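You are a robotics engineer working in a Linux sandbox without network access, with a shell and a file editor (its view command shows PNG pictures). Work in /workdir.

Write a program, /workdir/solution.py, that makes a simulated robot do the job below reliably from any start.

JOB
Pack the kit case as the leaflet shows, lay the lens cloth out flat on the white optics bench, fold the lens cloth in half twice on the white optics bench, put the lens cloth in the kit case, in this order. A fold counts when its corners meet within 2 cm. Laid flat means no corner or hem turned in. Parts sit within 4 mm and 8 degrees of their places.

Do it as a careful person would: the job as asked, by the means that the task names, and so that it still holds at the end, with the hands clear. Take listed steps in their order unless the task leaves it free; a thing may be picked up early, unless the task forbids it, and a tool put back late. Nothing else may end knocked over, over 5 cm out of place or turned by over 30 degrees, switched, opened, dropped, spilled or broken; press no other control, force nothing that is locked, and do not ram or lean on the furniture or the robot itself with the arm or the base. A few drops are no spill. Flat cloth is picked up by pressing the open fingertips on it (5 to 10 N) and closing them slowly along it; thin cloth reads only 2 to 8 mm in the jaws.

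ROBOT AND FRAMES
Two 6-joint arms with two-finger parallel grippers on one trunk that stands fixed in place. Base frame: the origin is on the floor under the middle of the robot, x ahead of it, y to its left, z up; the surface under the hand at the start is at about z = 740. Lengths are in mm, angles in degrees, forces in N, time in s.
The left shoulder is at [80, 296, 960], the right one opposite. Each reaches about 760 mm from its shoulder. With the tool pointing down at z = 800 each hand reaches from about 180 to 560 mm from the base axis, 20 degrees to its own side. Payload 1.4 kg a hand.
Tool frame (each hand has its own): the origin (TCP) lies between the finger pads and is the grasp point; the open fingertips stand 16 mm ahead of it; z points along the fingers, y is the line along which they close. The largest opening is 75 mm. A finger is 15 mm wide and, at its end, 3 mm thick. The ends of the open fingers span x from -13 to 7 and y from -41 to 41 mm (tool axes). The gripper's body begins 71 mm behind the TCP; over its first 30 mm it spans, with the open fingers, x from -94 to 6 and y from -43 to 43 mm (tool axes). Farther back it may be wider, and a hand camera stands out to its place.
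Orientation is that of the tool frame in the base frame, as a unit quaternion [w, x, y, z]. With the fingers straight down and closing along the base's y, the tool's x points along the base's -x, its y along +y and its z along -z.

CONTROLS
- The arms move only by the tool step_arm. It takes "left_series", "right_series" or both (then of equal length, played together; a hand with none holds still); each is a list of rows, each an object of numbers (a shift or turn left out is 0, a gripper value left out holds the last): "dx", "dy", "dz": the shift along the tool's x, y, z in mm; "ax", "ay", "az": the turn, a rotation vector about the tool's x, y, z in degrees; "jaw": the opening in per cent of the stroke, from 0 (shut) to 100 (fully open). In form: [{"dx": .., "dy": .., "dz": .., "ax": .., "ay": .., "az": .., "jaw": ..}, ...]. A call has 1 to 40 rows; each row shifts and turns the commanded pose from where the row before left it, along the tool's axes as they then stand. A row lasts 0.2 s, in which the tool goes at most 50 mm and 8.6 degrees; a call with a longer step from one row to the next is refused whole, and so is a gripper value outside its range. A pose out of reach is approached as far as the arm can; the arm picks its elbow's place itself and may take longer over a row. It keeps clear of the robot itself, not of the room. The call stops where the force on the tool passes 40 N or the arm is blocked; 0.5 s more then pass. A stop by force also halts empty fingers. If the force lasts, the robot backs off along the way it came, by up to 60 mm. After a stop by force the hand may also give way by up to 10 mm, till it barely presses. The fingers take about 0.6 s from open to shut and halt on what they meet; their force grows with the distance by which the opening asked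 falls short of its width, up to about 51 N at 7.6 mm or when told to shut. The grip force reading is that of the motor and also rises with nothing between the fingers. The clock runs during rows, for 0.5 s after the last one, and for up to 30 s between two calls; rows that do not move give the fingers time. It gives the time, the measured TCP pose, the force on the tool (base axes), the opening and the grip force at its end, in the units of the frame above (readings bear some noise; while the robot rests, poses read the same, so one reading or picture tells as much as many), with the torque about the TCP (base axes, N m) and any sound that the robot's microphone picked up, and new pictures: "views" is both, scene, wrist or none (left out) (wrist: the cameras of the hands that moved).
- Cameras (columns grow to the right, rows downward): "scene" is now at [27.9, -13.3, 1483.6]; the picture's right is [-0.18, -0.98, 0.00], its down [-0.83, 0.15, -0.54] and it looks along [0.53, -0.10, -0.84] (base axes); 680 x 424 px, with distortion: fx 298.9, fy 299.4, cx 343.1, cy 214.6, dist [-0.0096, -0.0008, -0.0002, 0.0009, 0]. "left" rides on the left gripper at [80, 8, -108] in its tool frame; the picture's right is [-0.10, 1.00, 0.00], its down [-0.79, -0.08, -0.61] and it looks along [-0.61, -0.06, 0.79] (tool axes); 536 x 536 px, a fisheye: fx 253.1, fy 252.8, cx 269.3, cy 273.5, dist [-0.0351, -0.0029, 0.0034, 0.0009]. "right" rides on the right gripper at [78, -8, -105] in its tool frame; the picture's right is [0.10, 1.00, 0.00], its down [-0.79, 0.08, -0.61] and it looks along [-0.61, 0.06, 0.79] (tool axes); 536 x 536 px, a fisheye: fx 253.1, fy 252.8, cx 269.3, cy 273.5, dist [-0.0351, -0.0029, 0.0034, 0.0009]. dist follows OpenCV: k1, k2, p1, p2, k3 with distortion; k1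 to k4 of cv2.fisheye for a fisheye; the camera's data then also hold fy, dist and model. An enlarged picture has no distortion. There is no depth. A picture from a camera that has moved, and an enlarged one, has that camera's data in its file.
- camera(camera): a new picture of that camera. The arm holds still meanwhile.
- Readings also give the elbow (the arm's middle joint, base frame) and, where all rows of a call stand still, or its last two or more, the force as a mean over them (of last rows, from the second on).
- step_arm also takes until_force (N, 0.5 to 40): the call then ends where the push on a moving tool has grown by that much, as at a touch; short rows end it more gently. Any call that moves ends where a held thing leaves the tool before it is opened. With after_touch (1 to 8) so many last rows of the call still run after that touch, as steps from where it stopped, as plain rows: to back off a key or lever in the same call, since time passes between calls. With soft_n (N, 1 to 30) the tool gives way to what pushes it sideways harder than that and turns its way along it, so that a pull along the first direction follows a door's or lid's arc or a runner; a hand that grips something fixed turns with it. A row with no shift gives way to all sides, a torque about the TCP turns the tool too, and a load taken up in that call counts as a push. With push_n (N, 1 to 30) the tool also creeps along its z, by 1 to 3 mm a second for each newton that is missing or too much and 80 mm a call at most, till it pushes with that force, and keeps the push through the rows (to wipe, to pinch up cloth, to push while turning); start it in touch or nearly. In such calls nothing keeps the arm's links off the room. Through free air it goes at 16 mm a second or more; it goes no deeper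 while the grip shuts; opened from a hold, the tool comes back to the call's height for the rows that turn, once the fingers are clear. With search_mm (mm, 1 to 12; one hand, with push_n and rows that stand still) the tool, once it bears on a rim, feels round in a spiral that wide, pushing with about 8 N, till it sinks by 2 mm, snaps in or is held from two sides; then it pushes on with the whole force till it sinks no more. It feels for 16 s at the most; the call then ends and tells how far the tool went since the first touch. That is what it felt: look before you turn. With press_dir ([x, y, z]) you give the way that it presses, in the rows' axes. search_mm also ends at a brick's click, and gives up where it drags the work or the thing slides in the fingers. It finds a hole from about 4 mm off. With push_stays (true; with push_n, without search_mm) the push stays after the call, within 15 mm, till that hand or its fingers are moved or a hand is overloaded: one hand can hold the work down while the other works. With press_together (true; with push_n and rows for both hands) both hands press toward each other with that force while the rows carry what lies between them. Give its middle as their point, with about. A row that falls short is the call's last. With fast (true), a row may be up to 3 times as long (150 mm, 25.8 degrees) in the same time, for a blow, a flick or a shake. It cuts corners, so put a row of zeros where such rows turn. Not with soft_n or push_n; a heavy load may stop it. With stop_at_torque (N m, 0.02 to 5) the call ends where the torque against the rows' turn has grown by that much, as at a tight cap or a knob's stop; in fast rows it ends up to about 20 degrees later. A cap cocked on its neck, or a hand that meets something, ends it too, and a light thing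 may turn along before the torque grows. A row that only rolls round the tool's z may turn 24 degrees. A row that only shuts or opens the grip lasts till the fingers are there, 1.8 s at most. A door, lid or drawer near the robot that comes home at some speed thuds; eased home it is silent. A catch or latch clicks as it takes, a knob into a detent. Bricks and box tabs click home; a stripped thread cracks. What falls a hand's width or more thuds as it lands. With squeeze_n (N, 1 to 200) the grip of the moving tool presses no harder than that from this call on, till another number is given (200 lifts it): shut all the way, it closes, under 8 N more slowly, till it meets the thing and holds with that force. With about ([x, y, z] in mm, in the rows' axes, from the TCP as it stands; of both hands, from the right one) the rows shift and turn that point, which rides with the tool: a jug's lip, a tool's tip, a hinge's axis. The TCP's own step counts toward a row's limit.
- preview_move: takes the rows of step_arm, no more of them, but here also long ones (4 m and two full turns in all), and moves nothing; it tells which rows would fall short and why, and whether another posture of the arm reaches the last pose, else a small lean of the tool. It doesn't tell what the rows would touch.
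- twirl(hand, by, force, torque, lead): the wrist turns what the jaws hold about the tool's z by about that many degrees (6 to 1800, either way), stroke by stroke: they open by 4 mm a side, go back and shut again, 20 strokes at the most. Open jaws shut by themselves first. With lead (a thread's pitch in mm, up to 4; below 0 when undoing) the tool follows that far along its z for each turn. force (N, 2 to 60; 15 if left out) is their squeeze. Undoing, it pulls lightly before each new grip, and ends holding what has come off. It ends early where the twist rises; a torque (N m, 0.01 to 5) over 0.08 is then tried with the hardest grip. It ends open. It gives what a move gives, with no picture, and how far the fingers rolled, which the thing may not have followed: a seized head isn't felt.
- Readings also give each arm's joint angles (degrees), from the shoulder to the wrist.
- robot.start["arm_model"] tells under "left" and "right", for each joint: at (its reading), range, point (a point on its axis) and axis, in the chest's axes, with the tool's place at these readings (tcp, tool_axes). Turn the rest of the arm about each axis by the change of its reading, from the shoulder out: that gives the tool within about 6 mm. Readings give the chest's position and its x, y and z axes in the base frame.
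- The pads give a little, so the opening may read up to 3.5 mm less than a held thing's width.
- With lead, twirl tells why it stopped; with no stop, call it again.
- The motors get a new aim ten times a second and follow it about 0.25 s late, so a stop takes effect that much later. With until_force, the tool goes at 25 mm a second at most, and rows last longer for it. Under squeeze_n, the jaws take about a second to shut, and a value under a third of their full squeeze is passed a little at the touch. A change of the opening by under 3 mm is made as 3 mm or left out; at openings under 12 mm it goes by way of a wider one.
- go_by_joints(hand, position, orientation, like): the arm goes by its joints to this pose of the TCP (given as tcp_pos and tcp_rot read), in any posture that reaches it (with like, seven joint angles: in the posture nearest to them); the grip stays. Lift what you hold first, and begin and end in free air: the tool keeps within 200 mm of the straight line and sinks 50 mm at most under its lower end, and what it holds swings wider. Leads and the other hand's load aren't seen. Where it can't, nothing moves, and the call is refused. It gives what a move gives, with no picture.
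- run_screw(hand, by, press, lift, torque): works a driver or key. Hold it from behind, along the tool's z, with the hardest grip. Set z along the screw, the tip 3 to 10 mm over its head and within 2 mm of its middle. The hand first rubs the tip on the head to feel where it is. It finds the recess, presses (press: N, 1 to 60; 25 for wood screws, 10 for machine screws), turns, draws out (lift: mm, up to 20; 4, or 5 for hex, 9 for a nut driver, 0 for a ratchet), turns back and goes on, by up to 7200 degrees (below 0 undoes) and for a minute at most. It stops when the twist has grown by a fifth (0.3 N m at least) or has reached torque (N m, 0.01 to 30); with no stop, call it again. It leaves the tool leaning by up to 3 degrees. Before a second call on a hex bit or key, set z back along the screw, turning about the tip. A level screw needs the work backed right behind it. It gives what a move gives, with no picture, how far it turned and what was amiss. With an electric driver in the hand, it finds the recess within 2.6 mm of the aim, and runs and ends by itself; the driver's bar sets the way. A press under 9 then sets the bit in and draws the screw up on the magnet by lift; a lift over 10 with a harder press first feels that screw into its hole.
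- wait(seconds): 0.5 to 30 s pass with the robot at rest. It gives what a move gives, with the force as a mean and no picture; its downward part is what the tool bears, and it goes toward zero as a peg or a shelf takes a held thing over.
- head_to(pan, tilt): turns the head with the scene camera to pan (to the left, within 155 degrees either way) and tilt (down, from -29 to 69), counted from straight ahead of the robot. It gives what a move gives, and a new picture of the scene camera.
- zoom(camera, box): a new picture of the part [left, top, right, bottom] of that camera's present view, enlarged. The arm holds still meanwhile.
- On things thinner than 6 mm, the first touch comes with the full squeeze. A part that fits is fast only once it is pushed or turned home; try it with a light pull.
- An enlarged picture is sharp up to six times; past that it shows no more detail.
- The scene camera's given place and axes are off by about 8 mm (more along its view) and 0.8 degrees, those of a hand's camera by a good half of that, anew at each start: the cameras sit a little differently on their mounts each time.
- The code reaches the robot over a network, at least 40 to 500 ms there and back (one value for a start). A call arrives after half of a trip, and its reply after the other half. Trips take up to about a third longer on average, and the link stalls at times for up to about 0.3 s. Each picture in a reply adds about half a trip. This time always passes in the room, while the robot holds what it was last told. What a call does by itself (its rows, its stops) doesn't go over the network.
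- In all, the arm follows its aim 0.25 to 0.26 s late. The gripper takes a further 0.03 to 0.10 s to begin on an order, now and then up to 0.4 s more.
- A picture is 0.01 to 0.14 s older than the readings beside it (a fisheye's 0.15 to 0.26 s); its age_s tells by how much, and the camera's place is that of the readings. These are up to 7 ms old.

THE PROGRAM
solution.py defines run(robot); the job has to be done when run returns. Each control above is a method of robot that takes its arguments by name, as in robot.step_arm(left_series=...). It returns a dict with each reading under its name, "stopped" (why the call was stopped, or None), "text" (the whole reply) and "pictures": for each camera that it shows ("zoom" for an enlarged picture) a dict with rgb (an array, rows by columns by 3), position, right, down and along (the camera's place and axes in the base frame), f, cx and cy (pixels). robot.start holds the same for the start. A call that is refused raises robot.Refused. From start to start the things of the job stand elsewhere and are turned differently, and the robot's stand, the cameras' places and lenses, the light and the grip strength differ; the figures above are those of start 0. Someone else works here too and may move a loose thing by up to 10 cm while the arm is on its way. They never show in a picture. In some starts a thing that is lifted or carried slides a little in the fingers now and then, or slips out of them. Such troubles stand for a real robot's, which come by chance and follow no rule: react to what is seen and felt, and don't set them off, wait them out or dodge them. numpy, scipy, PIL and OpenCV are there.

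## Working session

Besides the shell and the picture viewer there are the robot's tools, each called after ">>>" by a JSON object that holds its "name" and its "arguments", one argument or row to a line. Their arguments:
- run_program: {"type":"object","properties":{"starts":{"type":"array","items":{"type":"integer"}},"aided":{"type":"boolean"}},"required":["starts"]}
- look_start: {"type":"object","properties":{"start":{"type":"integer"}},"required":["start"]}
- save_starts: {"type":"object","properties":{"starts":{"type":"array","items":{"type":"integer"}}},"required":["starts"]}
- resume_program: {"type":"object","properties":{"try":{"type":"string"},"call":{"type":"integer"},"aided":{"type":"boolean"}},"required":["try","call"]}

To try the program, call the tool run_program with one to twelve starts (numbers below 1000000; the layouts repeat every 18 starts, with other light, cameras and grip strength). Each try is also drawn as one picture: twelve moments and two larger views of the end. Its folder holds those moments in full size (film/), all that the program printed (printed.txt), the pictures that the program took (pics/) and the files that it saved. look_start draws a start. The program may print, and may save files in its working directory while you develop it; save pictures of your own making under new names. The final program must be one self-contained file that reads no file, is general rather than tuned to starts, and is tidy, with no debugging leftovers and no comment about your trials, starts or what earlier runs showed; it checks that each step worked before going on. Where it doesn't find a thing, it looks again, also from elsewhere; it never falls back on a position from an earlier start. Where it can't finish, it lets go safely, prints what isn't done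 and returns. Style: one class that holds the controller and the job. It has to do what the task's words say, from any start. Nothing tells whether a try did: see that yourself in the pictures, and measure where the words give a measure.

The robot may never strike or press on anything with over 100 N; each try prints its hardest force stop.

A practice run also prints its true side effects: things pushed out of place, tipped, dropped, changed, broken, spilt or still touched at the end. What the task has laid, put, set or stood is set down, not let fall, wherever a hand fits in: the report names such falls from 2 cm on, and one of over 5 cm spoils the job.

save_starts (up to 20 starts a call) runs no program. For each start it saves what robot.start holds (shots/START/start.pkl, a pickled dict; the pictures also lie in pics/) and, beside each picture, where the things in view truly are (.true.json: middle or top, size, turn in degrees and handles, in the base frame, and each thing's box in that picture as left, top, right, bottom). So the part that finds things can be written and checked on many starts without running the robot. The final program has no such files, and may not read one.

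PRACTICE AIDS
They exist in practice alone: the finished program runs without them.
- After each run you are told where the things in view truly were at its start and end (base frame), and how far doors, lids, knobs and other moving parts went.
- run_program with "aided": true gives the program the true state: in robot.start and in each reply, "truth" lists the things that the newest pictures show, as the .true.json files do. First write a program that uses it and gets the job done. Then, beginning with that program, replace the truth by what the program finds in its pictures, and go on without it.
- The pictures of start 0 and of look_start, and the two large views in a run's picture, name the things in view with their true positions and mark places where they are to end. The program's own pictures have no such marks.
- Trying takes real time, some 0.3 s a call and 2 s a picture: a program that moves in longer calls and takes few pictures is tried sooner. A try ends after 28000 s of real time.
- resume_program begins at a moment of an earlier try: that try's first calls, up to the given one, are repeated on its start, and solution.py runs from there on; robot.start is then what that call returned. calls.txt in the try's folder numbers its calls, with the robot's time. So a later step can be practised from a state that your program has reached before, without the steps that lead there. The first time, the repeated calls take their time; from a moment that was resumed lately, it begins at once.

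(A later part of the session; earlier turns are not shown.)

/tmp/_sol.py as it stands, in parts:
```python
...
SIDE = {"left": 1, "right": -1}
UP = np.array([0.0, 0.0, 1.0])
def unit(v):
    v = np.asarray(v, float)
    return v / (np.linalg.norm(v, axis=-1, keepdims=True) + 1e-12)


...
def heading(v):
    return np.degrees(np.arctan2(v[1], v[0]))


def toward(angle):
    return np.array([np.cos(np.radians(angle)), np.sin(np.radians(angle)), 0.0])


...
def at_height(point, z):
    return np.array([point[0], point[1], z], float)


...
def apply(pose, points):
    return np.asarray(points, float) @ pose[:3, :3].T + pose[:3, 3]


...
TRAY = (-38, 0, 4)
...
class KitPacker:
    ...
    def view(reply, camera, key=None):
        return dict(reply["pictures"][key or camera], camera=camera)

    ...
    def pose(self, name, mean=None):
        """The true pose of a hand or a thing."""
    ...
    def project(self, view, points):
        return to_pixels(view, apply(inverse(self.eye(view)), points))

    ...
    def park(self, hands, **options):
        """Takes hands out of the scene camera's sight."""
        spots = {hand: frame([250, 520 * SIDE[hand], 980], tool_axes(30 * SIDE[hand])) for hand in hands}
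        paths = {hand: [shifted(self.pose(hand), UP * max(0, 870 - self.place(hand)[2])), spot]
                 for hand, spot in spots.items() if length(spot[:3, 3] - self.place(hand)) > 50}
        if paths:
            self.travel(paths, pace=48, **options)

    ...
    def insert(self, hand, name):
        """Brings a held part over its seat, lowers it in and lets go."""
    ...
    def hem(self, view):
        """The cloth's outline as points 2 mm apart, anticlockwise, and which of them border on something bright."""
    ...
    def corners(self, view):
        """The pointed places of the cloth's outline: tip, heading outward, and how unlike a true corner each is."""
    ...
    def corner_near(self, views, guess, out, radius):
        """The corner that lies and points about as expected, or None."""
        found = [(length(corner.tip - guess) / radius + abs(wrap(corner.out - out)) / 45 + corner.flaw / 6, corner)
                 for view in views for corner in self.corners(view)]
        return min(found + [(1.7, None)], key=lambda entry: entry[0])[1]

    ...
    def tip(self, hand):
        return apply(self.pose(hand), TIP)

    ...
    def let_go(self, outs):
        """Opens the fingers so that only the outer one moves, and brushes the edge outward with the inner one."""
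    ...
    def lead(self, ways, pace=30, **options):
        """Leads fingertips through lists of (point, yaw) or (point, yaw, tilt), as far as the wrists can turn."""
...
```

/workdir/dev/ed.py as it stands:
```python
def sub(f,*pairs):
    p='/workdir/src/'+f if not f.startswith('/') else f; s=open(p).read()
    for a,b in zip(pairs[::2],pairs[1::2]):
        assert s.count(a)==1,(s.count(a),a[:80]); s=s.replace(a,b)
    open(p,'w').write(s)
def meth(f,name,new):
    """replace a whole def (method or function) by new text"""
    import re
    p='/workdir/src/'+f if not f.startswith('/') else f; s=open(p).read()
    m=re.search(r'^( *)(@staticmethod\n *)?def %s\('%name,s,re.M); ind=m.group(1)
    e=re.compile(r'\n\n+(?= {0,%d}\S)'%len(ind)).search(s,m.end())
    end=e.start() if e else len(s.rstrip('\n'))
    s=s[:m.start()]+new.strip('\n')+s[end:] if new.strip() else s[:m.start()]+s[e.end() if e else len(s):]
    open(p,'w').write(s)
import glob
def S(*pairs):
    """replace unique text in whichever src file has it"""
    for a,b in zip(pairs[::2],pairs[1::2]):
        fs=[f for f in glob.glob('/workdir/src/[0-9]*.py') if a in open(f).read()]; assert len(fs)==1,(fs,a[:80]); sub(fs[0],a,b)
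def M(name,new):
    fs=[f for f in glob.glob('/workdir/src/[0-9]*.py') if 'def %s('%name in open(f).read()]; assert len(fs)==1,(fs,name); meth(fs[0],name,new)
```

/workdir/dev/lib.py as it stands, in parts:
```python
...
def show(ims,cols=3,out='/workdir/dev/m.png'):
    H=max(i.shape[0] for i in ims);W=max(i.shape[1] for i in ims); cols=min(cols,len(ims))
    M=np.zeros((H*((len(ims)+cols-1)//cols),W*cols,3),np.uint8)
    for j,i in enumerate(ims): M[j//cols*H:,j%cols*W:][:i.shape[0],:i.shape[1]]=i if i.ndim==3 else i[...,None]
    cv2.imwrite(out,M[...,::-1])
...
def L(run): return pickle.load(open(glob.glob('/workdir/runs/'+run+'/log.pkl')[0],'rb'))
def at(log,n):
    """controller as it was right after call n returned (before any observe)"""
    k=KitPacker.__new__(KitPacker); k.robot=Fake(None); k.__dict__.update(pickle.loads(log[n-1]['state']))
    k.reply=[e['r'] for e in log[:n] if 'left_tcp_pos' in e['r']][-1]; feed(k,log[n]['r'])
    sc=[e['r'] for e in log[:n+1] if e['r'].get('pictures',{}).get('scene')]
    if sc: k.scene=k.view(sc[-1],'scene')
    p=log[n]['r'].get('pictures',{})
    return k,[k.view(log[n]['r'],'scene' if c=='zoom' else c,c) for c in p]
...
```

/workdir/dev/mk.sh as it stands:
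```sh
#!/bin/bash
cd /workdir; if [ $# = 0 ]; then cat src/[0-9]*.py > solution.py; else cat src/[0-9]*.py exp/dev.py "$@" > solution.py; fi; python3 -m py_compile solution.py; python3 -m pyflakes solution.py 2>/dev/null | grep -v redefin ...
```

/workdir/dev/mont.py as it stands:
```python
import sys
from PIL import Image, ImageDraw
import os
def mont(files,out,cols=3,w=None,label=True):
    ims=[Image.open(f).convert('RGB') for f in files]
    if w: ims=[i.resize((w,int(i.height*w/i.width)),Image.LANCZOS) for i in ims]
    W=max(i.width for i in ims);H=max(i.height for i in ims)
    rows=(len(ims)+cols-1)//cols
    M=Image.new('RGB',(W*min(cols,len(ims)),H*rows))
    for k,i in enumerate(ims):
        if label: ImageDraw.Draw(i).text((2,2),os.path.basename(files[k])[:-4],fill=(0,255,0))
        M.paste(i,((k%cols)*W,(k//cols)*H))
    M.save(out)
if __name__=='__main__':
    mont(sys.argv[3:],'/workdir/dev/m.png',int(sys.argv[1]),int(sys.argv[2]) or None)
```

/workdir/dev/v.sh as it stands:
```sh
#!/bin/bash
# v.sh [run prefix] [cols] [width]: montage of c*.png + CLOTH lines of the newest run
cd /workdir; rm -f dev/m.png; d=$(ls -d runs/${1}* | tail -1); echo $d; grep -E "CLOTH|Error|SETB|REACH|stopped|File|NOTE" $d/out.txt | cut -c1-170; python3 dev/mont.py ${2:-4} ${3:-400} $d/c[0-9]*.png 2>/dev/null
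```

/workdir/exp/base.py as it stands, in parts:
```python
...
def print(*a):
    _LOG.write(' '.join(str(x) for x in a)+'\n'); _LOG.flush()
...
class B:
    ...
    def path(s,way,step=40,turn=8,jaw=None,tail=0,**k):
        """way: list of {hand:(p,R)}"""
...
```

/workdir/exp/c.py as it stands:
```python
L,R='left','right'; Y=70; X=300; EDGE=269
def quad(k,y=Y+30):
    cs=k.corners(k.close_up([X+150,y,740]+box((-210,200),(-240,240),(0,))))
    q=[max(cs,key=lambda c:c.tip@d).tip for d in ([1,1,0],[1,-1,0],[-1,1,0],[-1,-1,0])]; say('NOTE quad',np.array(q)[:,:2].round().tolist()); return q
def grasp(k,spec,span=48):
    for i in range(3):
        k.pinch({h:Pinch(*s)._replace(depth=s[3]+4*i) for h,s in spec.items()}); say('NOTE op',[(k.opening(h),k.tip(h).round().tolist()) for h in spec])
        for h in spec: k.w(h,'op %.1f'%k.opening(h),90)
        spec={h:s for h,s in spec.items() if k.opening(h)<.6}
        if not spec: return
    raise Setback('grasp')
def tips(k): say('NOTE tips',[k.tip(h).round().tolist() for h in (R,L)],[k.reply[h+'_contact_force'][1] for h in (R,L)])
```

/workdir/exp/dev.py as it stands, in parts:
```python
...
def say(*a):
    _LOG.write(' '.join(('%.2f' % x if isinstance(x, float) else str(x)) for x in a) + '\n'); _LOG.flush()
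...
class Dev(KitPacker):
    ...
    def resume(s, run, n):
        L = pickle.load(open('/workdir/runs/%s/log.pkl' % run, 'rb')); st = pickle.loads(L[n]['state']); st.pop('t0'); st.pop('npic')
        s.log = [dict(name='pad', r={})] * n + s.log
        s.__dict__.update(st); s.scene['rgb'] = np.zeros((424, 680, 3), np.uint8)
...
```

```bash
cd /workdir && for i in 6 7 8 9 10 11 12 13 14 15 16; do echo "#### e$i"; cat exp/e$i.py; done | cut -c1-260
```

```text
#### e6
def main(k):
    k.resume('007_start9',88); h='right'; n='lens cap'
    def tr(): k.picture('scene'); say('     ',[(k.T[TN[m]]['centre'],k.T[TN[m]]['tilt']) for m in (n,'lens','case')])
    tr(); k.press(h,k.pose(h),np.array([0,0,18]),[0]); k.grip([h],40,50); tr()
    k.rise([h],850,pace=15)
    top=at_height(k.seat(n)[:3,3],810); A=tool_axes(-5,15); say(k.leeway(h,frame(top,A)))
    pt=np.array([5,0,16]); P=frame(top-A@pt,A)
    k.travel({h:[shifted(P,20*UP)]},jaw=0,rest=3); k.travel({h:[shifted(P,5*UP)]},pace=5,relative=True)
    for F in (2,6,10,14,18,22,26,28,15,0):
        k.press(h,shifted(P,-3*UP),pt,[F],rest=1); tr()
    k.rise([h],850,pace=15); tr()
    k.close_up(top+box((-40,40),(-90,90),(-30,10)))
#### e7
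def main(k):
    k.resume('010_start4',102); k.park(SIDE); k.face([450,80,740]); L,R='left','right'
    c=k.cl('start',[480,280,740],150); mid=c.mean(0); p=at_height(c[2]+unit(mid-c[2])*20,740)
    k.pinch({L:k.upright(L,p,heading(c[2]-mid))},40); k.cl('pinched',p,80)
    k.lead({L:[([480,200,950],-30),([400,50,1160],-30),([400,-90,1160],-30)]},rest=3); k.cl('hang',[400,-90,950],200)
    k.lead({L:[([400,30,1030],-30),([400,200,860],-30),([400,360,750],-30)]}); c=k.cl('laid',[400,150,740],200)
    j=min((1,3),key=lambda j:c[j][2]); mid=(c[0]+c[2])/2; out=unit((c[j]-mid)*[1,1,0]); p=at_height(c[j]-out*18,740)
    k.pinch({R:k.upright(R,p,wrap(heading(out)-45,180)+45)},40); k.cl('pinched',p,120)
    y=heading(k.pose(R)[:3,1])-90
    k.lead({L:[([400,250,900],-30),([450,150,1060],-30)],R:[([400,30,900],y),([450,-80,1060],30)]},rest=2); k.cl('up',[450,30,900],200)
    for w in (245,260,275):
        k.lead({R:[([450,150-w,1060],30)]},pace=8,rest=1); k.cl('w%d'%w,[450,30,900],200)
    k.lead({L:[([590,160,1045],-30),([540,160,1000],-30),([290,160,760],-30),([280,160,744],-30)],R:[([590,-90,1045],30),([540,-90,1000],30),([290,-90,760],30),([280,-90,744],30)]},pace=25); k.cl('down')
    k.grip(SIDE,20,40); k.rise(SIDE,830,pace=15); k.park(SIDE); k.cl('free')
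#### e8
def main(k):
    k.resume('011_start4',116); L,R='left','right'
    k.grip([L],20,40); k.rise([L],830,pace=15)
    c=k.cl('start',[380,150,740],150); out=unit([-1,-1.1,0]); p=at_height(c[0]-out*14,740); say('NOTE',k.leeway(L,k.upright(L,p,-42)))
    P={L:k.upright(L,p,-42)}
    k.travel({L:[shifted(P[L],75*UP),shifted(P[L],30*UP)]},jaw=30); k.move({L:[P[L]]},pace=10); k.press(P,TIP,[7])
    def w(tag):
        v=k.view(k.call('zoom',camera='left',box=[200,200,330,330]),'left','zoom'); k.npic+=1; cv2.imwrite('c%02d.png'%k.npic,cv2.resize(v['rgb'][...,::-1],(680,680))[128:552])
    w('');
    k.grip([L],25,20,15,squeeze_n=200); w('')
    k.grip([L],10,5,0,0); w('')
    k.press(P,TIP,[0]); k.rise([L],800,pace=15); w('')
    k.lead({L:[([420,100,950],-30),([430,0,1150],-30),([430,-90,1150],-30)]},rest=3); k.cl('hang',[430,-90,950],200)
    k.lead({L:[([430,30,1030],-30),([430,200,860],-30),([430,360,750],-30)]}); c=k.cl('laid',[430,150,740],200)
    k.lead({L:[([430,250,950],0),([430,0,1150],50),([430,-90,1150],50)]},rest=3); k.cl('hang',[430,-90,950],200)
    k.lead({L:[([430,30,1030],60),([430,200,860],70),([430,360,750],80)]}); c=k.cl('laid',[430,150,740],200)
#### e9
def main(k):
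    k.resume('012_start4',134); L,R='left','right'
    c=k.cl('start',[430,150,740],200); o=-55; p=at_height(c[1]-toward(o)*10,740)
    k.pinch({R:k.upright(R,p,o+90)},30); k.cl('pinched',p,120)
    def both(*way,y=50,**kw): k.lead({h:[([x,y+SIDE[h]*w/2,z],SIDE[h]*yaw) for x,z,w,yaw in way] for h in SIDE},**kw)
    both((450,900,220,-20),y=150); both((450,1070,220,20),rest=2); k.cl('up',[450,50,900],200)
    for w in (260,280,295):
        both((450,1070,w,45),pace=8,rest=1); k.cl('w%d'%w,[450,50,900],200); say('NOTE',length(k.tip(L)-k.tip(R)),k.reply['left_contact_force'])
    both((620,1060,280,45),(580,1010,280,45),(335,765,280,45),(320,744,275,45),pace=25); k.cl('down')
    k.grip(SIDE,12,20); k.rise(SIDE,830,pace=15); k.cl('open'); k.park(SIDE); k.cl('free')
#### e10
def main(k):
    k.resume('013_start4',158); L,R='left','right'
    def both(*way,y=50,**kw): k.lead({h:[([x,y+SIDE[h]*w/2,z],SIDE[h]*yaw,lean) for x,z,w,yaw,lean in way] for h in SIDE},**kw)
    def far(c):
        f=c[np.argsort(-c[:,0])[:2]]; f=f[np.argsort(-f[:,1])]; a=heading(f[0]-f[1])-90
        k.pinch({h:k.upright(h,at_height(p-5*toward(a+45*SIDE[h]),740),a-45*SIDE[h]) for h,p in zip(SIDE,f)},30)
    far(k.cl('start')); k.cl('pinched')
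    both((520,900,262,-70,0),(560,1060,270,-90,0),(625,1050,272,-90,0),rest=3); k.cl('up',[520,50,900],200)
    both((590,1000,272,-95,40),(350,775,272,-130,40),(325,745,272,-130,40),pace=20); k.cl('down')
    k.grip(SIDE,10); both((305,760,310,-130,40),(300,830,330,-90,20),pace=15); c=k.cl('open')
    k.park(SIDE); c=k.cl('free')
#### e11
def find_tip(self, view, guess, out):
    points = (grid(np.arange(-35, 36, .7), np.arange(-35, 36, .7), 0) + at_height(guess, BENCH + 1)).reshape(-1, 3)
    points = points[sample(coloured(view, "cloth"), self.project(view, points), 0)]
    return points[np.argmax(points @ out)]
def main(k):
    k.resume('013_start4',158); L,R='left','right'
    c=k.cl('start'); k.npic-=1; idx={L:3,R:2}; a=heading(c[3]-c[2])-90
    tips={h:c[idx[h]] for h in SIDE}; out={h:toward(a+45*SIDE[h]) for h in SIDE}
    for span,force,par in ((30,7,{L:(11,-45),R:(16,45)}),(50,7,{L:(10,-45),R:(20,45)}),(30,7,{L:(20,45),R:(28,-45)}),(36,7,{L:(24,0),R:(24,90)})):
        P=lambda:{h:k.upright(h,at_height(tips[h]-par[h][0]*out[h],740),a+par[h][1]) for h in SIDE}
        r=k.travel({h:[shifted(p,60*UP),shifted(p,22*UP)] for h,p in P().items()},jaw=span,rest=1,views='wrist')
        for h in SIDE:
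            v=k.view(r,h); t=find_tip(k,v,tips[h],out[h]); say('NOTE tip',h,t,t-tips[h]); tips[h]=t
        p=P(); k.move({h:[p[h]] for h in SIDE},pace=10,relative=True); k.press(p,TIP,[force])
        for h in SIDE: k.w(h,'%s %s %s'%(h[0],span,par[h]))
        k.grip(SIDE,*np.arange(span-5,4,-5),0,0,squeeze_n=200); k.press(p,TIP,[0])
        for h in SIDE: k.w(h,'op %.1f'%k.opening(h))
        k.travel({h:[shifted(p[h],40*UP-15*out[h])] for h in SIDE},pace=12)
        c=k.cl('lift',[520,15,760],110)
        for h in SIDE: say('NOTE corner in tool',h,apply(inverse(k.pose(h)),c[idx[h]])-TIP,k.opening(h))
        k.move({h:[shifted(p[h],3*UP-8*out[h])] for h in SIDE},pace=12)
        k.grip(SIDE,14,14)
        k.travel({h:[shifted(p[h],4*UP+25*out[h]),shifted(p[h],60*UP+25*out[h])] for h in SIDE},pace=12)
        c=k.cl('rel',[520,15,760],110); tips={h:c[idx[h]] for h in SIDE}
#### e12
def main(k):
    k.resume('015_start4',219); L,R='left','right'
    c=k.cl('start',[420,30,740],190); idx={L:3,R:2}; a=heading(c[3]-c[2])-90
    out={h:toward(a+45*SIDE[h]) for h in SIDE}; tips={h:c[idx[h]]+[4,0,0] for h in SIDE}
    p={h:k.upright(h,at_height(tips[h]-13*out[h],740),a-45*SIDE[h]) for h in SIDE}
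    k.travel({h:[shifted(p[h],60*UP),shifted(p[h],22*UP)] for h in SIDE},jaw=50)
    k.pinch(p,{h:-22*out[h] for h in SIDE})
    for h in SIDE: k.w(h,'op %.1f'%k.opening(h))
    c=k.cl('pinched',[420,30,740],190)
    b=heading(c[0]-c[1])-90; back={h:toward(b+135*SIDE[h]) for h in SIDE}; goal={L:at_height(c[0]-30*back[L],748),R:at_height(c[1]-30*back[R],748)}
    st={h:k.tip(h) for h in SIDE}
    k.lead({h:[((st[h]+goal[h])/2+115*UP,a-90*SIDE[h])] for h in SIDE},pace=20); c=k.cl('mid',[420,30,740],190)
    for h in SIDE: say('NOTE corner in tool',h,apply(inverse(k.pose(h)),c[idx[h]])-TIP,k.opening(h))
    k.lead({h:[(goal[h],b-120*SIDE[h])] for h in SIDE},pace=20); c=k.cl('down',[420,30,740],190)
    for h in SIDE: k.w(h,'down',130)
    k.grip(SIDE,14,14)
    for h in SIDE: k.w(h,'open',130)
    k.travel({h:[shifted(k.pose(h),35*back[h]),shifted(k.pose(h),60*UP+35*back[h])] for h in SIDE},pace=12)
    k.park(SIDE); c=k.cl('fold1',[360,30,740],150)
    # second fold, left hand, middle of the left side
    along=unit((c[0]+c[3]-c[1]-c[2])*[1,1,0]); a=heading(along)-90; m=(c[0]+c[3])/2+72*toward(a); g=(c[1]+c[2])/2+72*toward(a)
    p={L:k.upright(L,at_height(m-8*along,740),a)}
    k.travel({L:[shifted(p[L],60*UP),shifted(p[L],22*UP)]},jaw=50); k.w(L,'hover',100)
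    k.pinch(p,{L:-22*along}); k.w(L,'op %.1f'%k.opening(L),100)
    goal=at_height(g+25*along,752)
    k.lead({L:[((k.tip(L)+goal)/2+115*UP,a)]},pace=20); k.cl('mid',[360,30,740],150)
    k.lead({L:[(goal,a)]},pace=20); k.w(L,'down',130)
    k.grip([L],16,16); k.w(L,'open',130)
    k.travel({L:[shifted(k.pose(L),-35*along),shifted(k.pose(L),60*UP-35*along)]},pace=12)
    k.park(SIDE); c=k.cl('fold2',[360,30,740],150)
#### e13
def main(k):
    k.resume('016_start4',239); L,R='left','right'
    c=k.cl('start',[360,30,740],150); b=heading(c[0]-c[1])-90; o=toward(b+135)
    p={L:k.upright(L,at_height(c[0]-48*o,743),b+45)}
    k.travel({L:[shifted(p[L],70*UP),shifted(p[L],24*UP)]},jaw=20); k.w(L,'hover',130)
    k.stroke(p,{L:25*o},20,70,4); k.w(L,'smoothed',130)
    k.rise([L],800); k.park(SIDE); c=k.cl('smoothed',[360,30,740],150)
    along=unit((c[0]+c[3]-c[1]-c[2])*[1,1,0]); a=heading(along)-90; m=c[0]+70*toward(a); g=c[1]+70*toward(a)
    def P(pt,tilt):
        ax=tool_axes(a-90,tilt); return frame(pt-ax@[5*np.sign(tilt),0,16],ax)
    p={L:P(at_height(m-8*along,743),38)}; say('NOTE',k.leeway(L,p[L]))
    k.travel({L:[shifted(p[L],70*UP),shifted(p[L],24*UP)]},jaw=44); k.w(L,'hover',130)
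    k.stroke(p,{L:0*UP},44,0,7); k.w(L,'op %.1f'%k.opening(L),130)
    goal=at_height(g+4*along,756); say('NOTE',k.leeway(L,P(goal,-25)),k.clearance(apply(P(goal,-25),k.hand_points(L,40))))
    k.travel({L:[P((k.tip(L)+goal)/2+125*UP,0)]},pace=20); k.cl('mid',[360,30,740],150)
    k.travel({L:[P(goal,-25)]},pace=20); k.w(L,'down',130); k.cl('down',[360,30,740],150)
    k.grip([L],15,30,44); k.w(L,'open',130)
    k.travel({L:[shifted(k.pose(L),-15*along+5*UP),shifted(k.pose(L),60*UP-15*along)]},pace=12)
    k.park(SIDE); c=k.cl('fold2',[360,30,740],150)
#### e14
def main(k):
    k.resume('015_start4',219); L,R='left','right'; Y=70; X=300
    def both(*way,y=Y,**kw): k.lead({h:[([x,y+SIDE[h]*w/2,z],SIDE[h]*yaw) for x,z,w,yaw in way] for h in SIDE},**kw)
    for depth in ({L:22,R:28},{L:28,R:22},{L:36,R:36}):
        v=k.close_up([X+150,Y,740]+box((-200,200),(-200,200),(0,))); cs=k.corners(v)
        far={h:max(cs,key=lambda c:c.tip@[1,SIDE[h],0]) for h in SIDE}; a=heading(far[L].tip-far[R].tip)-90
        out={h:toward(a+45*SIDE[h]) for h in SIDE}; todo=list(SIDE); span=48
        for attempt in range(3):
            p={h:k.upright(h,at_height(far[h].tip+(span/2-depth[h])*out[h],741),a-45*SIDE[h],-4*SIDE[h]) for h in todo}
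            k.travel({h:[shifted(p[h],60*UP)] for h in todo},jaw=span)
            k.stroke(p,{h:-20*out[h] for h in todo},span,0,7)
            for h in todo: k.w(h,'%s d%d op %.1f'%(h[0],depth[h],k.opening(h)))
            todo=[h for h in todo if k.opening(h)<.6]
            if not todo: break
            for h in todo: depth[h]+=6
        both((550,900,250,-70),(580,1060,255,-90),(650,1045,262,-90),rest=3); k.cl('up',[560,Y,900],200)
        both((620,1000,268,-90),(X+50,780,268,-110),(X+16,746,268,-120),pace=20)
        back={h:toward(135*SIDE[h]) for h in SIDE}
        k.grip(SIDE,14,40)
        for h in SIDE: k.w(h,'open',110)
        k.travel({h:[shifted(k.pose(h),48*back[h])] for h in SIDE},pace=8,relative=True)
        k.rise(SIDE,800,pace=15)
        k.park(SIDE); k.cl('free',[X+150,Y,740],190)
#### e15
def main(k):
    k.resume('015_start4',219); L,R='left','right'; Y=70; X=310
    def both(*way,y=Y,**kw): k.lead({h:[([x,y+SIDE[h]*w/2,z],SIDE[h]*yaw) for x,z,w,yaw in way] for h in SIDE},**kw)
    def quad():
        cs=k.corners(k.close_up([X+150,Y,740]+box((-210,200),(-220,200),(0,))))
        return [max(cs,key=lambda c:c.tip@d).tip for d in ([1,1,0],[1,-1,0],[-1,1,0],[-1,-1,0])]
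    def grasp(spec,span=48,z=741,roll=4):
        p={h:k.upright(h,at_height(t+(span/2-d)*toward(o),z),yaw,-roll*np.sign(wrap(o-yaw))) for h,(t,o,yaw,d) in spec.items()}
        k.travel({h:[shifted(p[h],60*UP)] for h in p},jaw=span)
        k.stroke(p,{h:-20*toward(spec[h][1]) for h in p},span,0,7); say('NOTE op',[k.opening(h) for h in p])
    def far():
        q=quad(); a=heading(q[0]-q[1])-90; grasp({h:(t,a+45*SIDE[h],a-45*SIDE[h],24) for h,t in zip(SIDE,q)}); return a
    k.look_for(); k.front_edge=k.find_front_edge(); say('NOTE leaflet',k.leaflet[:3,3],k.front_edge); F=k.leaflet[0,3]-35
    far()
    both((500,900,255,-70),(F-100,1050,265,-90),(F-30,1050,268,-90)); both((F,1032,270,-90),pace=6,rest=2); k.cl('up',[560,Y,900],200)
    both((F-85,1003,272,-90),(X+20,780,274,-110),(X-10,746,274,-120),pace=20)
    k.grip(SIDE,14,40); k.rise(SIDE,800,pace=15); k.park(SIDE); k.cl('laid',[X+150,Y,740],190)
    far(); both((X+290,752,274,-45),pace=12); k.grip(SIDE,14,40); k.rise(SIDE,830,pace=15); k.cl('dragged',[X+150,Y,740],190)
    a=far(); q=quad()
    b=heading(q[2]-q[3])-90; goal={h:at_height(t-14*toward(b+135*SIDE[h]),749) for h,t in zip(SIDE,q[2:])}
    k.lead({h:[((k.tip(h)+goal[h])/2+120*UP,a-90*SIDE[h]),(goal[h],b-120*SIDE[h])] for h in SIDE},pace=20)
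    k.grip(SIDE,14,40); k.rise(SIDE,800,pace=15); k.park(SIDE); k.cl('fold1',[X+75,Y,740],150)
    q=quad(); m=(q[0]+q[2])/2; g=(q[1]+q[3])/2; along=unit(m-g); a=heading(along)-90
    grasp({L:(m,a+90,a,26)},z=742,roll=6); k.w(L,'op %.1f'%k.opening(L),130)
    goal=at_height(g+16*along,756)
    k.lead({L:[((k.tip(L)+goal)/2+120*UP,a)]},pace=20); k.cl('mid',[X+75,Y,740],150)
    k.lead({L:[(goal,a)]},pace=20); k.w(L,'down',180)
    k.grip([L],16,40); k.w(L,'open',180)
    k.rise([L],800,pace=15); k.park(SIDE); k.cl('fold2',[X+75,Y-75,740],100)
    q=quad(); o=heading(q[3]-q[0]); grasp({R:(q[3],o,o+90,38)},span=56,z=744,roll=8); k.w(R,'op %.1f'%k.opening(R),130)
    T=apply(k.pose('case'),TRAY); d=toward(heading(k.pose('case')[:3,0])-45)
    k.lead({R:[(k.tip(R)-60*d+120*UP,45),(k.tip(R)-90*d+250*UP,45),(T-115*d+245*UP,45)]},rest=3); k.cl('over',T+100*UP,150)
    k.lead({R:[(T-115*d+200*UP,45),(T-60*d+160*UP,45),(T+80*d+14*UP,45)]},pace=15); k.w(R,'down',180)
    k.grip([R],22,40); k.rise([R],830,pace=15); k.park(SIDE); k.cl('stowed',T,120)
#### e16
L,R='left','right'; Y=70; X=310
def quad(k):
    cs=k.corners(k.close_up([X+150,Y,740]+box((-210,200),(-220,200),(0,))))
    return [max(cs,key=lambda c:c.tip@d).tip for d in ([1,1,0],[1,-1,0],[-1,1,0],[-1,-1,0])]
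def grasp(k,spec,span=48,z=741,roll=4,least=.6):
    for i in range(3):
        p={h:k.upright(h,at_height(t+(span/2-d-5*i)*toward(o),z),yaw,-roll*np.sign(wrap(o-yaw))) for h,(t,o,yaw,d) in spec.items()}
        k.rise(p,790); k.travel({h:[shifted(p[h],60*UP)] for h in p},jaw=span)
        k.stroke(p,{h:-20*toward(spec[h][1]) for h in p},span,0,7); say('NOTE op',[k.opening(h) for h in p])
        spec={h:s for h,s in spec.items() if k.opening(h)<least}
        if not spec: return
    raise Setback('grasp')
def fold1(k):
    q=quad(k); a=heading(q[0]-q[1])-90; grasp(k,{h:(t,a+45*SIDE[h],a-45*SIDE[h],25) for h,t in zip(SIDE,q)}); q=quad(k)
    b=heading(q[2]-q[3])-90; goal={h:at_height(t-14*toward(b+135*SIDE[h]),749) for h,t in zip(SIDE,q[2:])}
    k.lead({h:[((k.tip(h)+goal[h])/2+120*UP,a-90*SIDE[h]),(goal[h],b-120*SIDE[h])] for h in SIDE},pace=20)
    k.grip(SIDE,14,40); k.rise(SIDE,800,pace=15); k.park(SIDE); k.cl('fold1',[X+75,Y,740],150)
def fold2(k):
    q=quad(k); m=(q[0]+q[2])/2; g=(q[1]+q[3])/2; along=unit(m-g); a=heading(along)-90
    grasp(k,{L:(m,a+90,a,26)},z=742,roll=6); k.w(L,'op %.1f'%k.opening(L),130)
    goal=at_height(g+16*along,756)
    k.lead({L:[((k.tip(L)+goal)/2+120*UP,a)]},pace=20); k.cl('mid',[X+75,Y,740],150)
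    k.lead({L:[(goal,a)]},pace=20); k.w(L,'down',180)
    k.grip([L],16,40); k.w(L,'open',180)
    k.rise([L],800,pace=15); k.park(SIDE); k.cl('fold2',[X+75,Y-75,740],100)
def stow(k):
    q=quad(k); o=heading(q[3]-q[0]); grasp(k,{R:(q[3],o,o+90,38)},span=56,z=744,roll=8); k.w(R,'op %.1f'%k.opening(R),130)
    T=apply(k.pose('case'),TRAY); d=toward(heading(k.pose('case')[:3,0])-135)
    k.lead({R:[(k.tip(R)-60*d+120*UP,-45),(k.tip(R)-90*d+250*UP,-45),(T-115*d+245*UP,-45)]},rest=3); k.cl('over',T+100*UP,150)
    k.lead({R:[(T-115*d+200*UP,-45),(T-60*d+160*UP,-45),(T+80*d+14*UP,-45)]},pace=15); k.w(R,'down',180)
    k.grip([R],22,40); k.rise([R],830,pace=15); k.park(SIDE); k.cl('stowed',T,120)
def main(k):
    k.resume('020_start4',247); fold1(k); fold2(k); stow(k)
```

```bash
cd /workdir && dev/v.sh 037 4 400
```

```text
runs/037_start4
NOTE quad [[495.0, 233.0], [495.0, -61.0], [357.0, 238.0], [347.0, -59.0]]
NOTE op [(4.5, [422.0, 208.0, 741.0])]
CLOTH 272 held [[474, 234, 745], [486, -54, 742], [488, -56, 743], [472, 222, 754]] 0.49 761.00 sides [288.   3. 279.  15.] 
NOTE quad [[417.0, 308.0], [491.0, 14.0], [417.0, 308.0], [344.0, 12.0]]
CLOTH 276 pre [[445, 160, 843], [482, 16, 742], [485, 14, 743], [464, 139, 852]] 0.28 866.00 sides [180.   4. 167.  30.] 
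NOTE moved Corner(tip=array([489.1,  14.9, 742. ]), out=np.float64(-43.57003325116016), flaw=np.float64(1.6800819897189498)) [490.7  14.3 742. ]
NOTE moved Corner(tip=array([341.8,  13. , 742. ]), out=np.float64(-133.69348836622544), flaw=np.float64(0.874676260454084)) [344.   11.9 742. ]
NOTE moved Corner(tip=array([486.,  15., 742.]), out=np.float64(-46.824340542078914), flaw=np.float64(1.5968140708643168)) [489.1  14.9 742. ]
NOTE moved Corner(tip=array([341.6,  11.9, 742. ]), out=np.float64(-133.34622369033457), flaw=np.float64(0.7321094712543937)) [341.8  13.  742. ]
CLOTH 280 down [[455, 80, 761], [482, 15, 742], [485, 14, 744], [463, 55, 770]] 0.25 788.00 sides [73.  4. 53. 28.] 
NOTE tips [[252.0, -522.0, 966.0], [411.0, 46.0, 754.0]] [0.3, 0.6]
CLOTH 283 fold2 [[474, 10, 757], [486, 13, 741], [488, 11, 743], [472, 14, 746]] 0.26 761.00 sides [20.  3. 17. 12.] 
```

View /workdir/dev/m.png

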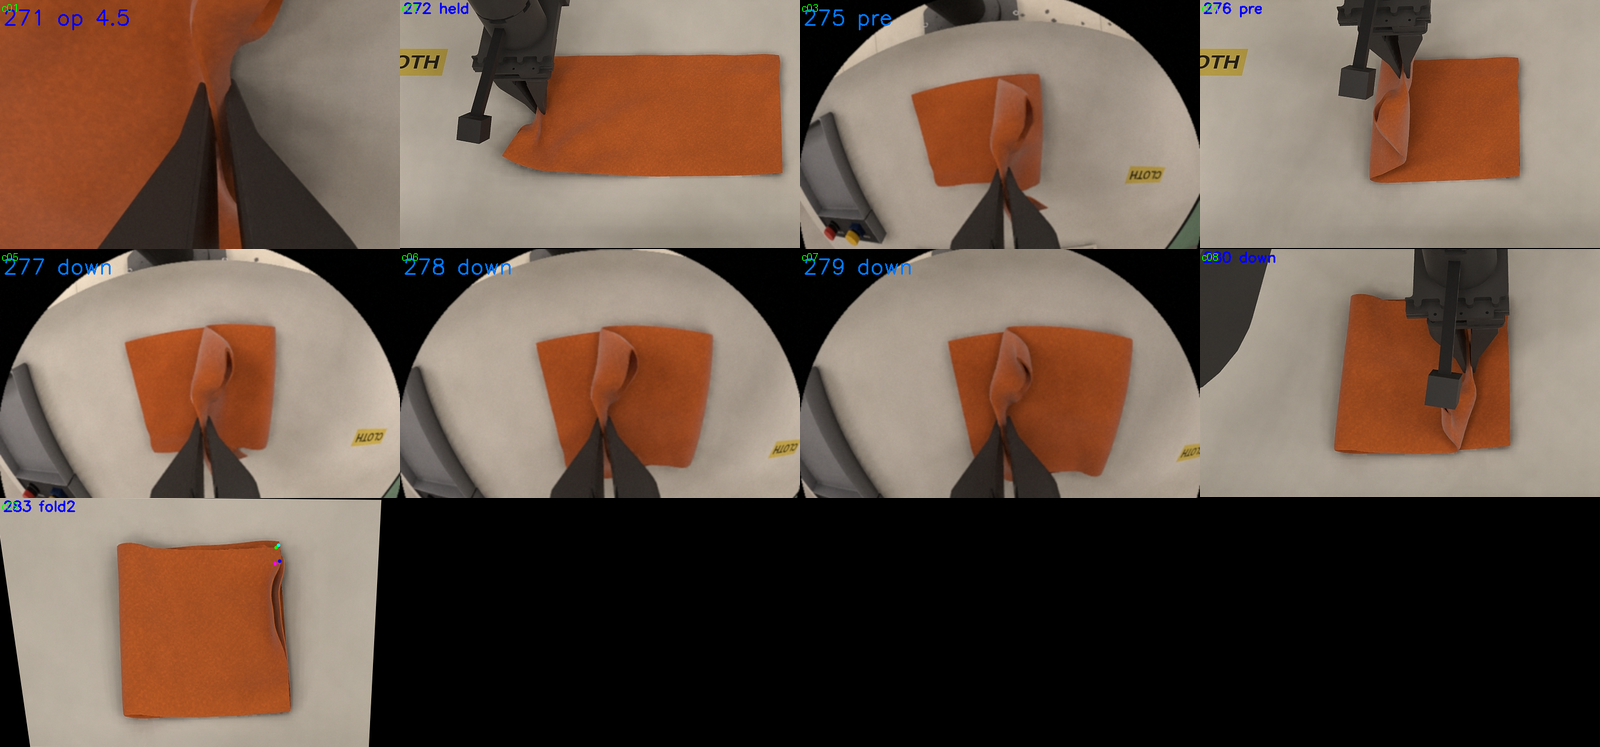

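```bash
cd /workdir
python3 - <<'E'
import sys; sys.path.insert(0,'dev')
from ed import *
S('''BENCH + thickness * span / depth / 2)''','''BENCH + thickness / 2)''','''roll = np.degrees((thickness + 0.5) / depth) * on_edge''','''roll = 3.5 * on_edge''')
E
cat > exp/e26.py <<'E'
def fold2(k,h=L):
    q=quad(k); m=(q[1]+q[3])/2; g=(q[0]+q[2])/2; along=unit(m-g); a=heading(q[1]-q[3])
    grasp(k,{h:(m,a-90,a,35,4,0,52)}); k.cl('held',[420,Y,740],150); st=k.tip(h)
    r=k.lead({h:[(st+10*UP,a),(st+25*along+110*UP,a)]},pace=15,rest=1,views='wrist'); v=k.view(r,h); k.wf(v,'up')
    ends=[k.corner_near([v],q[i]+75*along,o,70).tip for i,o in ((0,45),(2,135))]
    def way(*w):
        g=np.mean(ends,0); b=heading(ends[0]-ends[1]); return {h:[(at_height(g+d*toward(b-90)+4*toward(b),740+z),b) for d,z in w]}
    r=k.lead(way((160,125),(110,100)),pace=20,rest=1,views='wrist'); v=k.view(r,h)
    for w in ((72,58),(48,26)):
        for i,o in enumerate((45,135)):
            c=k.corner_near([v],ends[i],o,40); say('NOTE moved',c and c.tip,ends[i])
            if c is not None: ends[i]=c.tip
        r=k.lead(way(w),pace=15,rest=1,views='wrist'); v=k.view(r,h)
    r=k.lead(way((32,13)),pace=15,views='wrist'); k.wf(k.view(r,h),'down'); tips(k)
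    k.let_go({h:heading(ends[0]-ends[1])+90}); k.park(SIDE); k.top('fold2',[420,Y+20,740],110)
def stow(k):
    q=quad(k); m=(q[1]+q[3])/2; a=heading(q[1]-q[3])
    grasp(k,{R:(m,a-90,a,35,8,0,52)}); k.cl('held',[420,Y,740],120); st=k.tip(R)
    T=apply(k.pose('case'),TRAY); b=heading(k.pose('case')[:3,0]); side=toward(b+90)
    k.lead({R:[(st+12*UP,a),(st-20*side+120*UP,a),(st-30*side+185*UP,b),(T+60*side+180*UP,b)]},pace=20,rest=2); k.cl('over',T+60*UP,130)
    r=k.lead({R:[(T+60*side+125*UP,b),(T+30*side+85*UP,b)]},pace=12,views='wrist'); k.wf(k.view(r,R),'touch')
    r=k.lead({R:[(T-15*side+30*UP,b),(T-45*side+12*UP,b)]},pace=12,views='wrist'); k.wf(k.view(r,R),'down')
    k.let_go({R:b-90}); k.park(SIDE); k.top('stowed',T,125)
def main(k):
    k.resume('030_start4',264); fold2(k); stow(k)
E
dev/mk.sh exp/c.py exp/e26.py
```

```text
(no output)
```

>>> {"name": "resume_program", "arguments": {
  "try": "030_start4",
  "call": 264,
  "aided": true
}}

```text
start 4: the program ran to its end; ended at 507 s after 9 calls; force stops 0; side effects: lens cloth is still touched; picture: runs/040_start4/film.png
truly, at the start (base frame, mm): vision camera middle [477.0, -101.0, 765.0], turned 147.0 degrees; camera lens middle [536.0, 35.0, 765.0], turned -97.0 degrees; dust cap middle [482.0, 60.0, 748.0], turned -76.0 degrees; lens cap middle [574.0, -24.0, 748.0], turned 88.0 degrees; lens cloth middle [486.0, 295.0, 760.0], its own corners [[434.0, 344.0, 741.0], [494.0, 303.0, 741.0], [594.0, 205.0, 741.0], [458.0, 271.0, 774.0]], 19% lying open; white optics bench top [555.0, 70.0, 740.0], turned -90.0 degrees; kit case top [410.0, -255.0, 744.0], turned -90.0 degrees; kit case middle [448.0, -255.0, 757.0], turned -90.0 degrees
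truly, at the end (base frame, mm): vision camera middle [559.0, -207.0, 769.0], turned 89.0 degrees; camera lens middle [557.0, -313.0, 769.0], turned -128.0 degrees; dust cap middle [559.0, -207.0, 798.0], turned -106.0 degrees; lens cap middle [558.0, -313.0, 797.0], turned 53.0 degrees; lens cloth middle [403.0, 38.0, 772.0], its own corners [[472.0, 167.0, 742.0], [435.0, -82.0, 831.0], [455.0, -54.0, 866.0], [465.0, 157.0, 752.0]], 40% lying open; white optics bench top [555.0, 70.0, 740.0], turned -90.0 degrees; kit case top [412.0, -258.0, 744.0], turned -91.0 degrees; kit case middle [450.0, -258.0, 757.0], turned -91.0 degrees; leaflet middle [749.0, 117.0, 873.0], turned -90.0 degrees
EXC
```

```bash
cd /workdir && dev/v.sh '' 4 400
```

```text
runs/040_start4
NOTE quad [[495.0, 233.0], [495.0, -61.0], [357.0, 238.0], [347.0, -59.0]]
NOTE op [(2.6, [419.0, -36.0, 743.0])]
CLOTH 272 held [[484, 220, 742], [459, -62, 753], [462, -56, 763], [477, 210, 752]] 0.46 763.00 sides [283.  12. 267.  16.] 
  File "solution.py", line 1292, in run
  File "solution.py", line 1354, in main
  File "solution.py", line 1334, in fold2
AttributeError: 'NoneType' object has no attribute 'tip'
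```

View /workdir/dev/m.png

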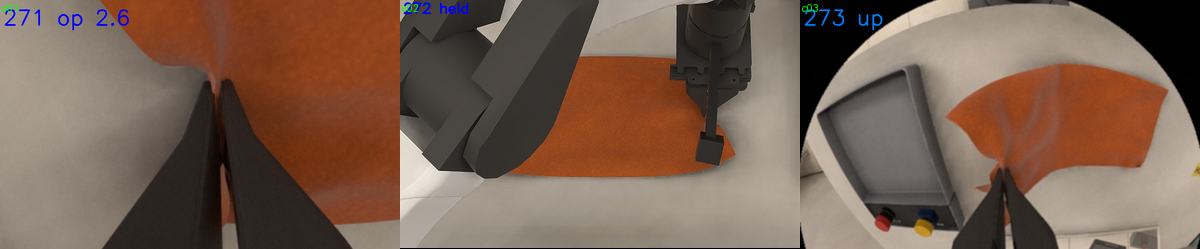

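```bash
cd /workdir && cat > dev/a8.py <<'E'
from lib import *
log=L('040_start4'); k,vs=at(log,273); v=vs[0]
for c in k.corners(v): print(c.tip,round(c.out),round(c.flaw,1))
P,f=k.hem(v); im=cv2.resize(v['rgb'],None,fx=1.6,fy=1.6)
for u,ok in zip(k.project(v,P),f): cv2.circle(im,tuple((u*1.6).astype(int)),1,(0,255,0) if ok else (0,0,255),-1)
k2,v2=at(log,272)
show([im[:600],cv2.resize(v2[0]['rgb'][100:380,380:680],None,fx=2,fy=2)])
E
cd dev && python3 a8.py
```

```text
[ 390.9 -133.3  742. ] -110 1.9
[ 527.3 -122.   742. ] -87 6.9
[490.3 155.8 742. ] 41 2.5
```

View /workdir/dev/m.png

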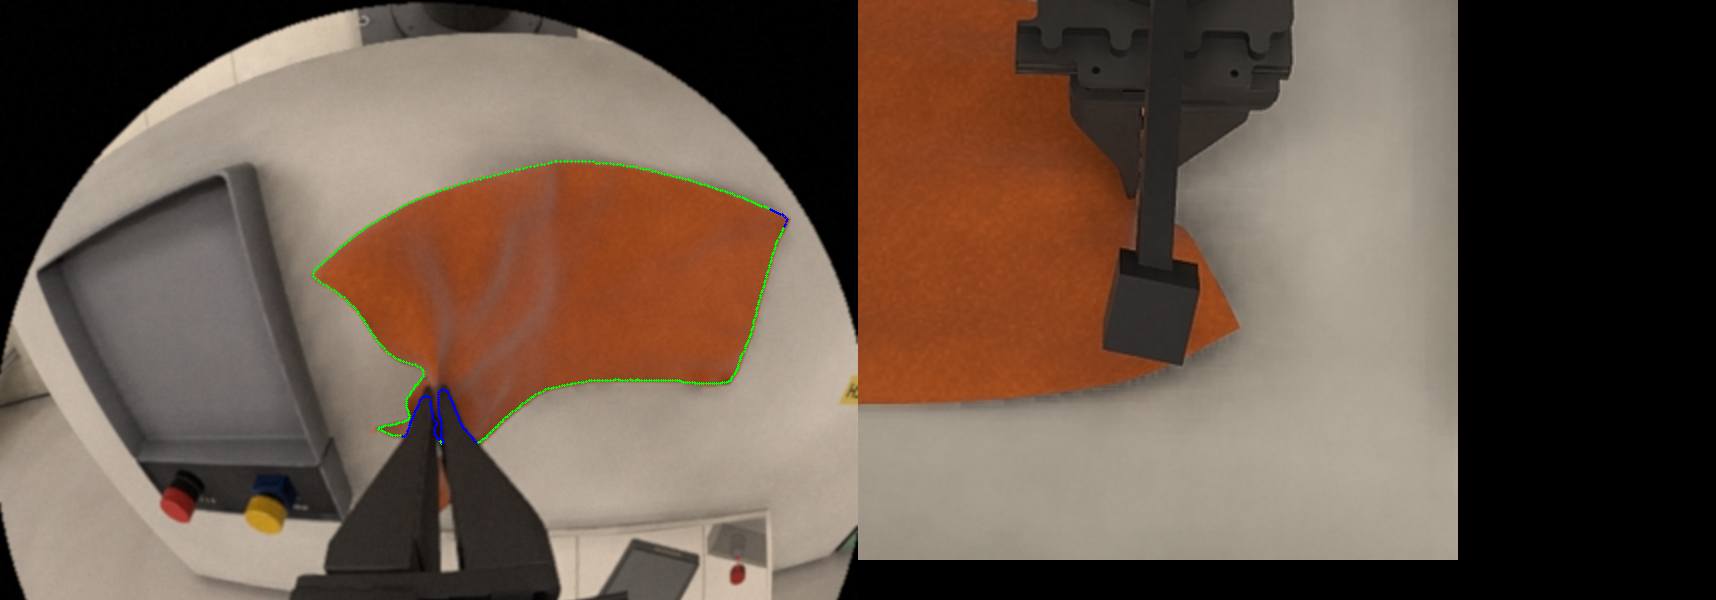

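```bash
cd /workdir && python3 - <<'E'
s=open('exp/e26.py').read()
s=s.replace("ends=[k.corner_near([v],q[i]+75*along,o,70).tip for i,o in ((0,45),(2,135))]","ends=[q[i]+75*along for i in (0,2)]")
open('exp/e26.py','w').write(s)
E
dev/mk.sh exp/c.py exp/e26.py
```

```text
(no output)
```

>>> {"name": "resume_program", "arguments": {
  "try": "030_start4",
  "call": 264,
  "aided": true
}}

```text
start 4: the program ran to its end; ended at 551 s after 31 calls; force stops 0; side effects: none; picture: runs/041_start4/film.png
truly, at the start (base frame, mm): vision camera middle [477.0, -101.0, 765.0], turned 147.0 degrees; camera lens middle [536.0, 35.0, 765.0], turned -97.0 degrees; dust cap middle [482.0, 60.0, 748.0], turned -76.0 degrees; lens cap middle [574.0, -24.0, 748.0], turned 88.0 degrees; lens cloth middle [486.0, 295.0, 760.0], its own corners [[434.0, 344.0, 741.0], [494.0, 303.0, 741.0], [594.0, 205.0, 741.0], [458.0, 271.0, 774.0]], 19% lying open; white optics bench top [555.0, 70.0, 740.0], turned -90.0 degrees; kit case top [410.0, -255.0, 744.0], turned -90.0 degrees; kit case middle [448.0, -255.0, 757.0], turned -90.0 degrees
truly, at the end (base frame, mm): vision camera middle [559.0, -207.0, 769.0], turned 89.0 degrees; camera lens middle [557.0, -313.0, 769.0], turned -128.0 degrees; dust cap middle [559.0, -207.0, 798.0], turned -106.0 degrees; lens cap middle [558.0, -313.0, 797.0], turned 53.0 degrees; lens cloth middle [397.0, -212.0, 762.0], its own corners [[469.0, -211.0, 748.0], [451.0, -185.0, 749.0], [395.0, -86.0, 742.0], [355.0, -105.0, 749.0]], 28% lying open; white optics bench top [555.0, 70.0, 740.0], turned -90.0 degrees; kit case top [412.0, -258.0, 744.0], turned -91.0 degrees; kit case middle [450.0, -258.0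, 757.0], turned -91.0 degrees
```

```bash
cd /workdir && dev/v.sh '' 4 400
```

```text
runs/041_start4
NOTE quad [[495.0, 233.0], [495.0, -61.0], [357.0, 238.0], [347.0, -59.0]]
NOTE op [(2.7, [420.0, -36.0, 743.0])]
CLOTH 272 held [[483, 221, 742], [466, -66, 743], [470, -69, 743], [476, 211, 752]] 0.47 760.00 sides [288.   5. 280.  16.] 
NOTE moved [489.2 162.4 742. ] [493.4 158.2 742. ]
NOTE moved [346.5 169.6 742. ] [355.6 163.  742. ]
NOTE moved [484.6 160.1 742. ] [489.2 162.4 742. ]
NOTE moved [346.4 170.7 742. ] [346.5 169.6 742. ]
NOTE tips [[252.0, -522.0, 966.0], [416.0, 132.0, 754.0]] [-0.7, -1.6]
CLOTH 280 fold2 [[482, 170, 741], [467, 171, 756], [477, 180, 760], [474, 161, 751]] 0.25 765.00 sides [21. 14. 21. 16.] 
NOTE quad [[494.0, 184.0], [488.0, 34.0], [352.0, 192.0], [332.0, 43.0]]
NOTE op [(8.5, [414.0, 64.0, 748.0])]
CLOTH 288 held [[475, 181, 741], [460, 180, 756], [468, 191, 759], [468, 172, 751]] 0.23 773.00 sides [21. 14. 21. 15.] 
CLOTH 290 over [[481, -223, 792], [478, -179, 810], [435, -92, 741], [377, -107, 749]] 0.15 941.00 sides [ 48. 119.  60. 162.] 
CLOTH 295 stowed [[479, -223, 748], [461, -197, 749], [405, -98, 742], [365, -117, 749]] 0.28 792.00 sides [ 32. 114.  45. 156.] 
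```

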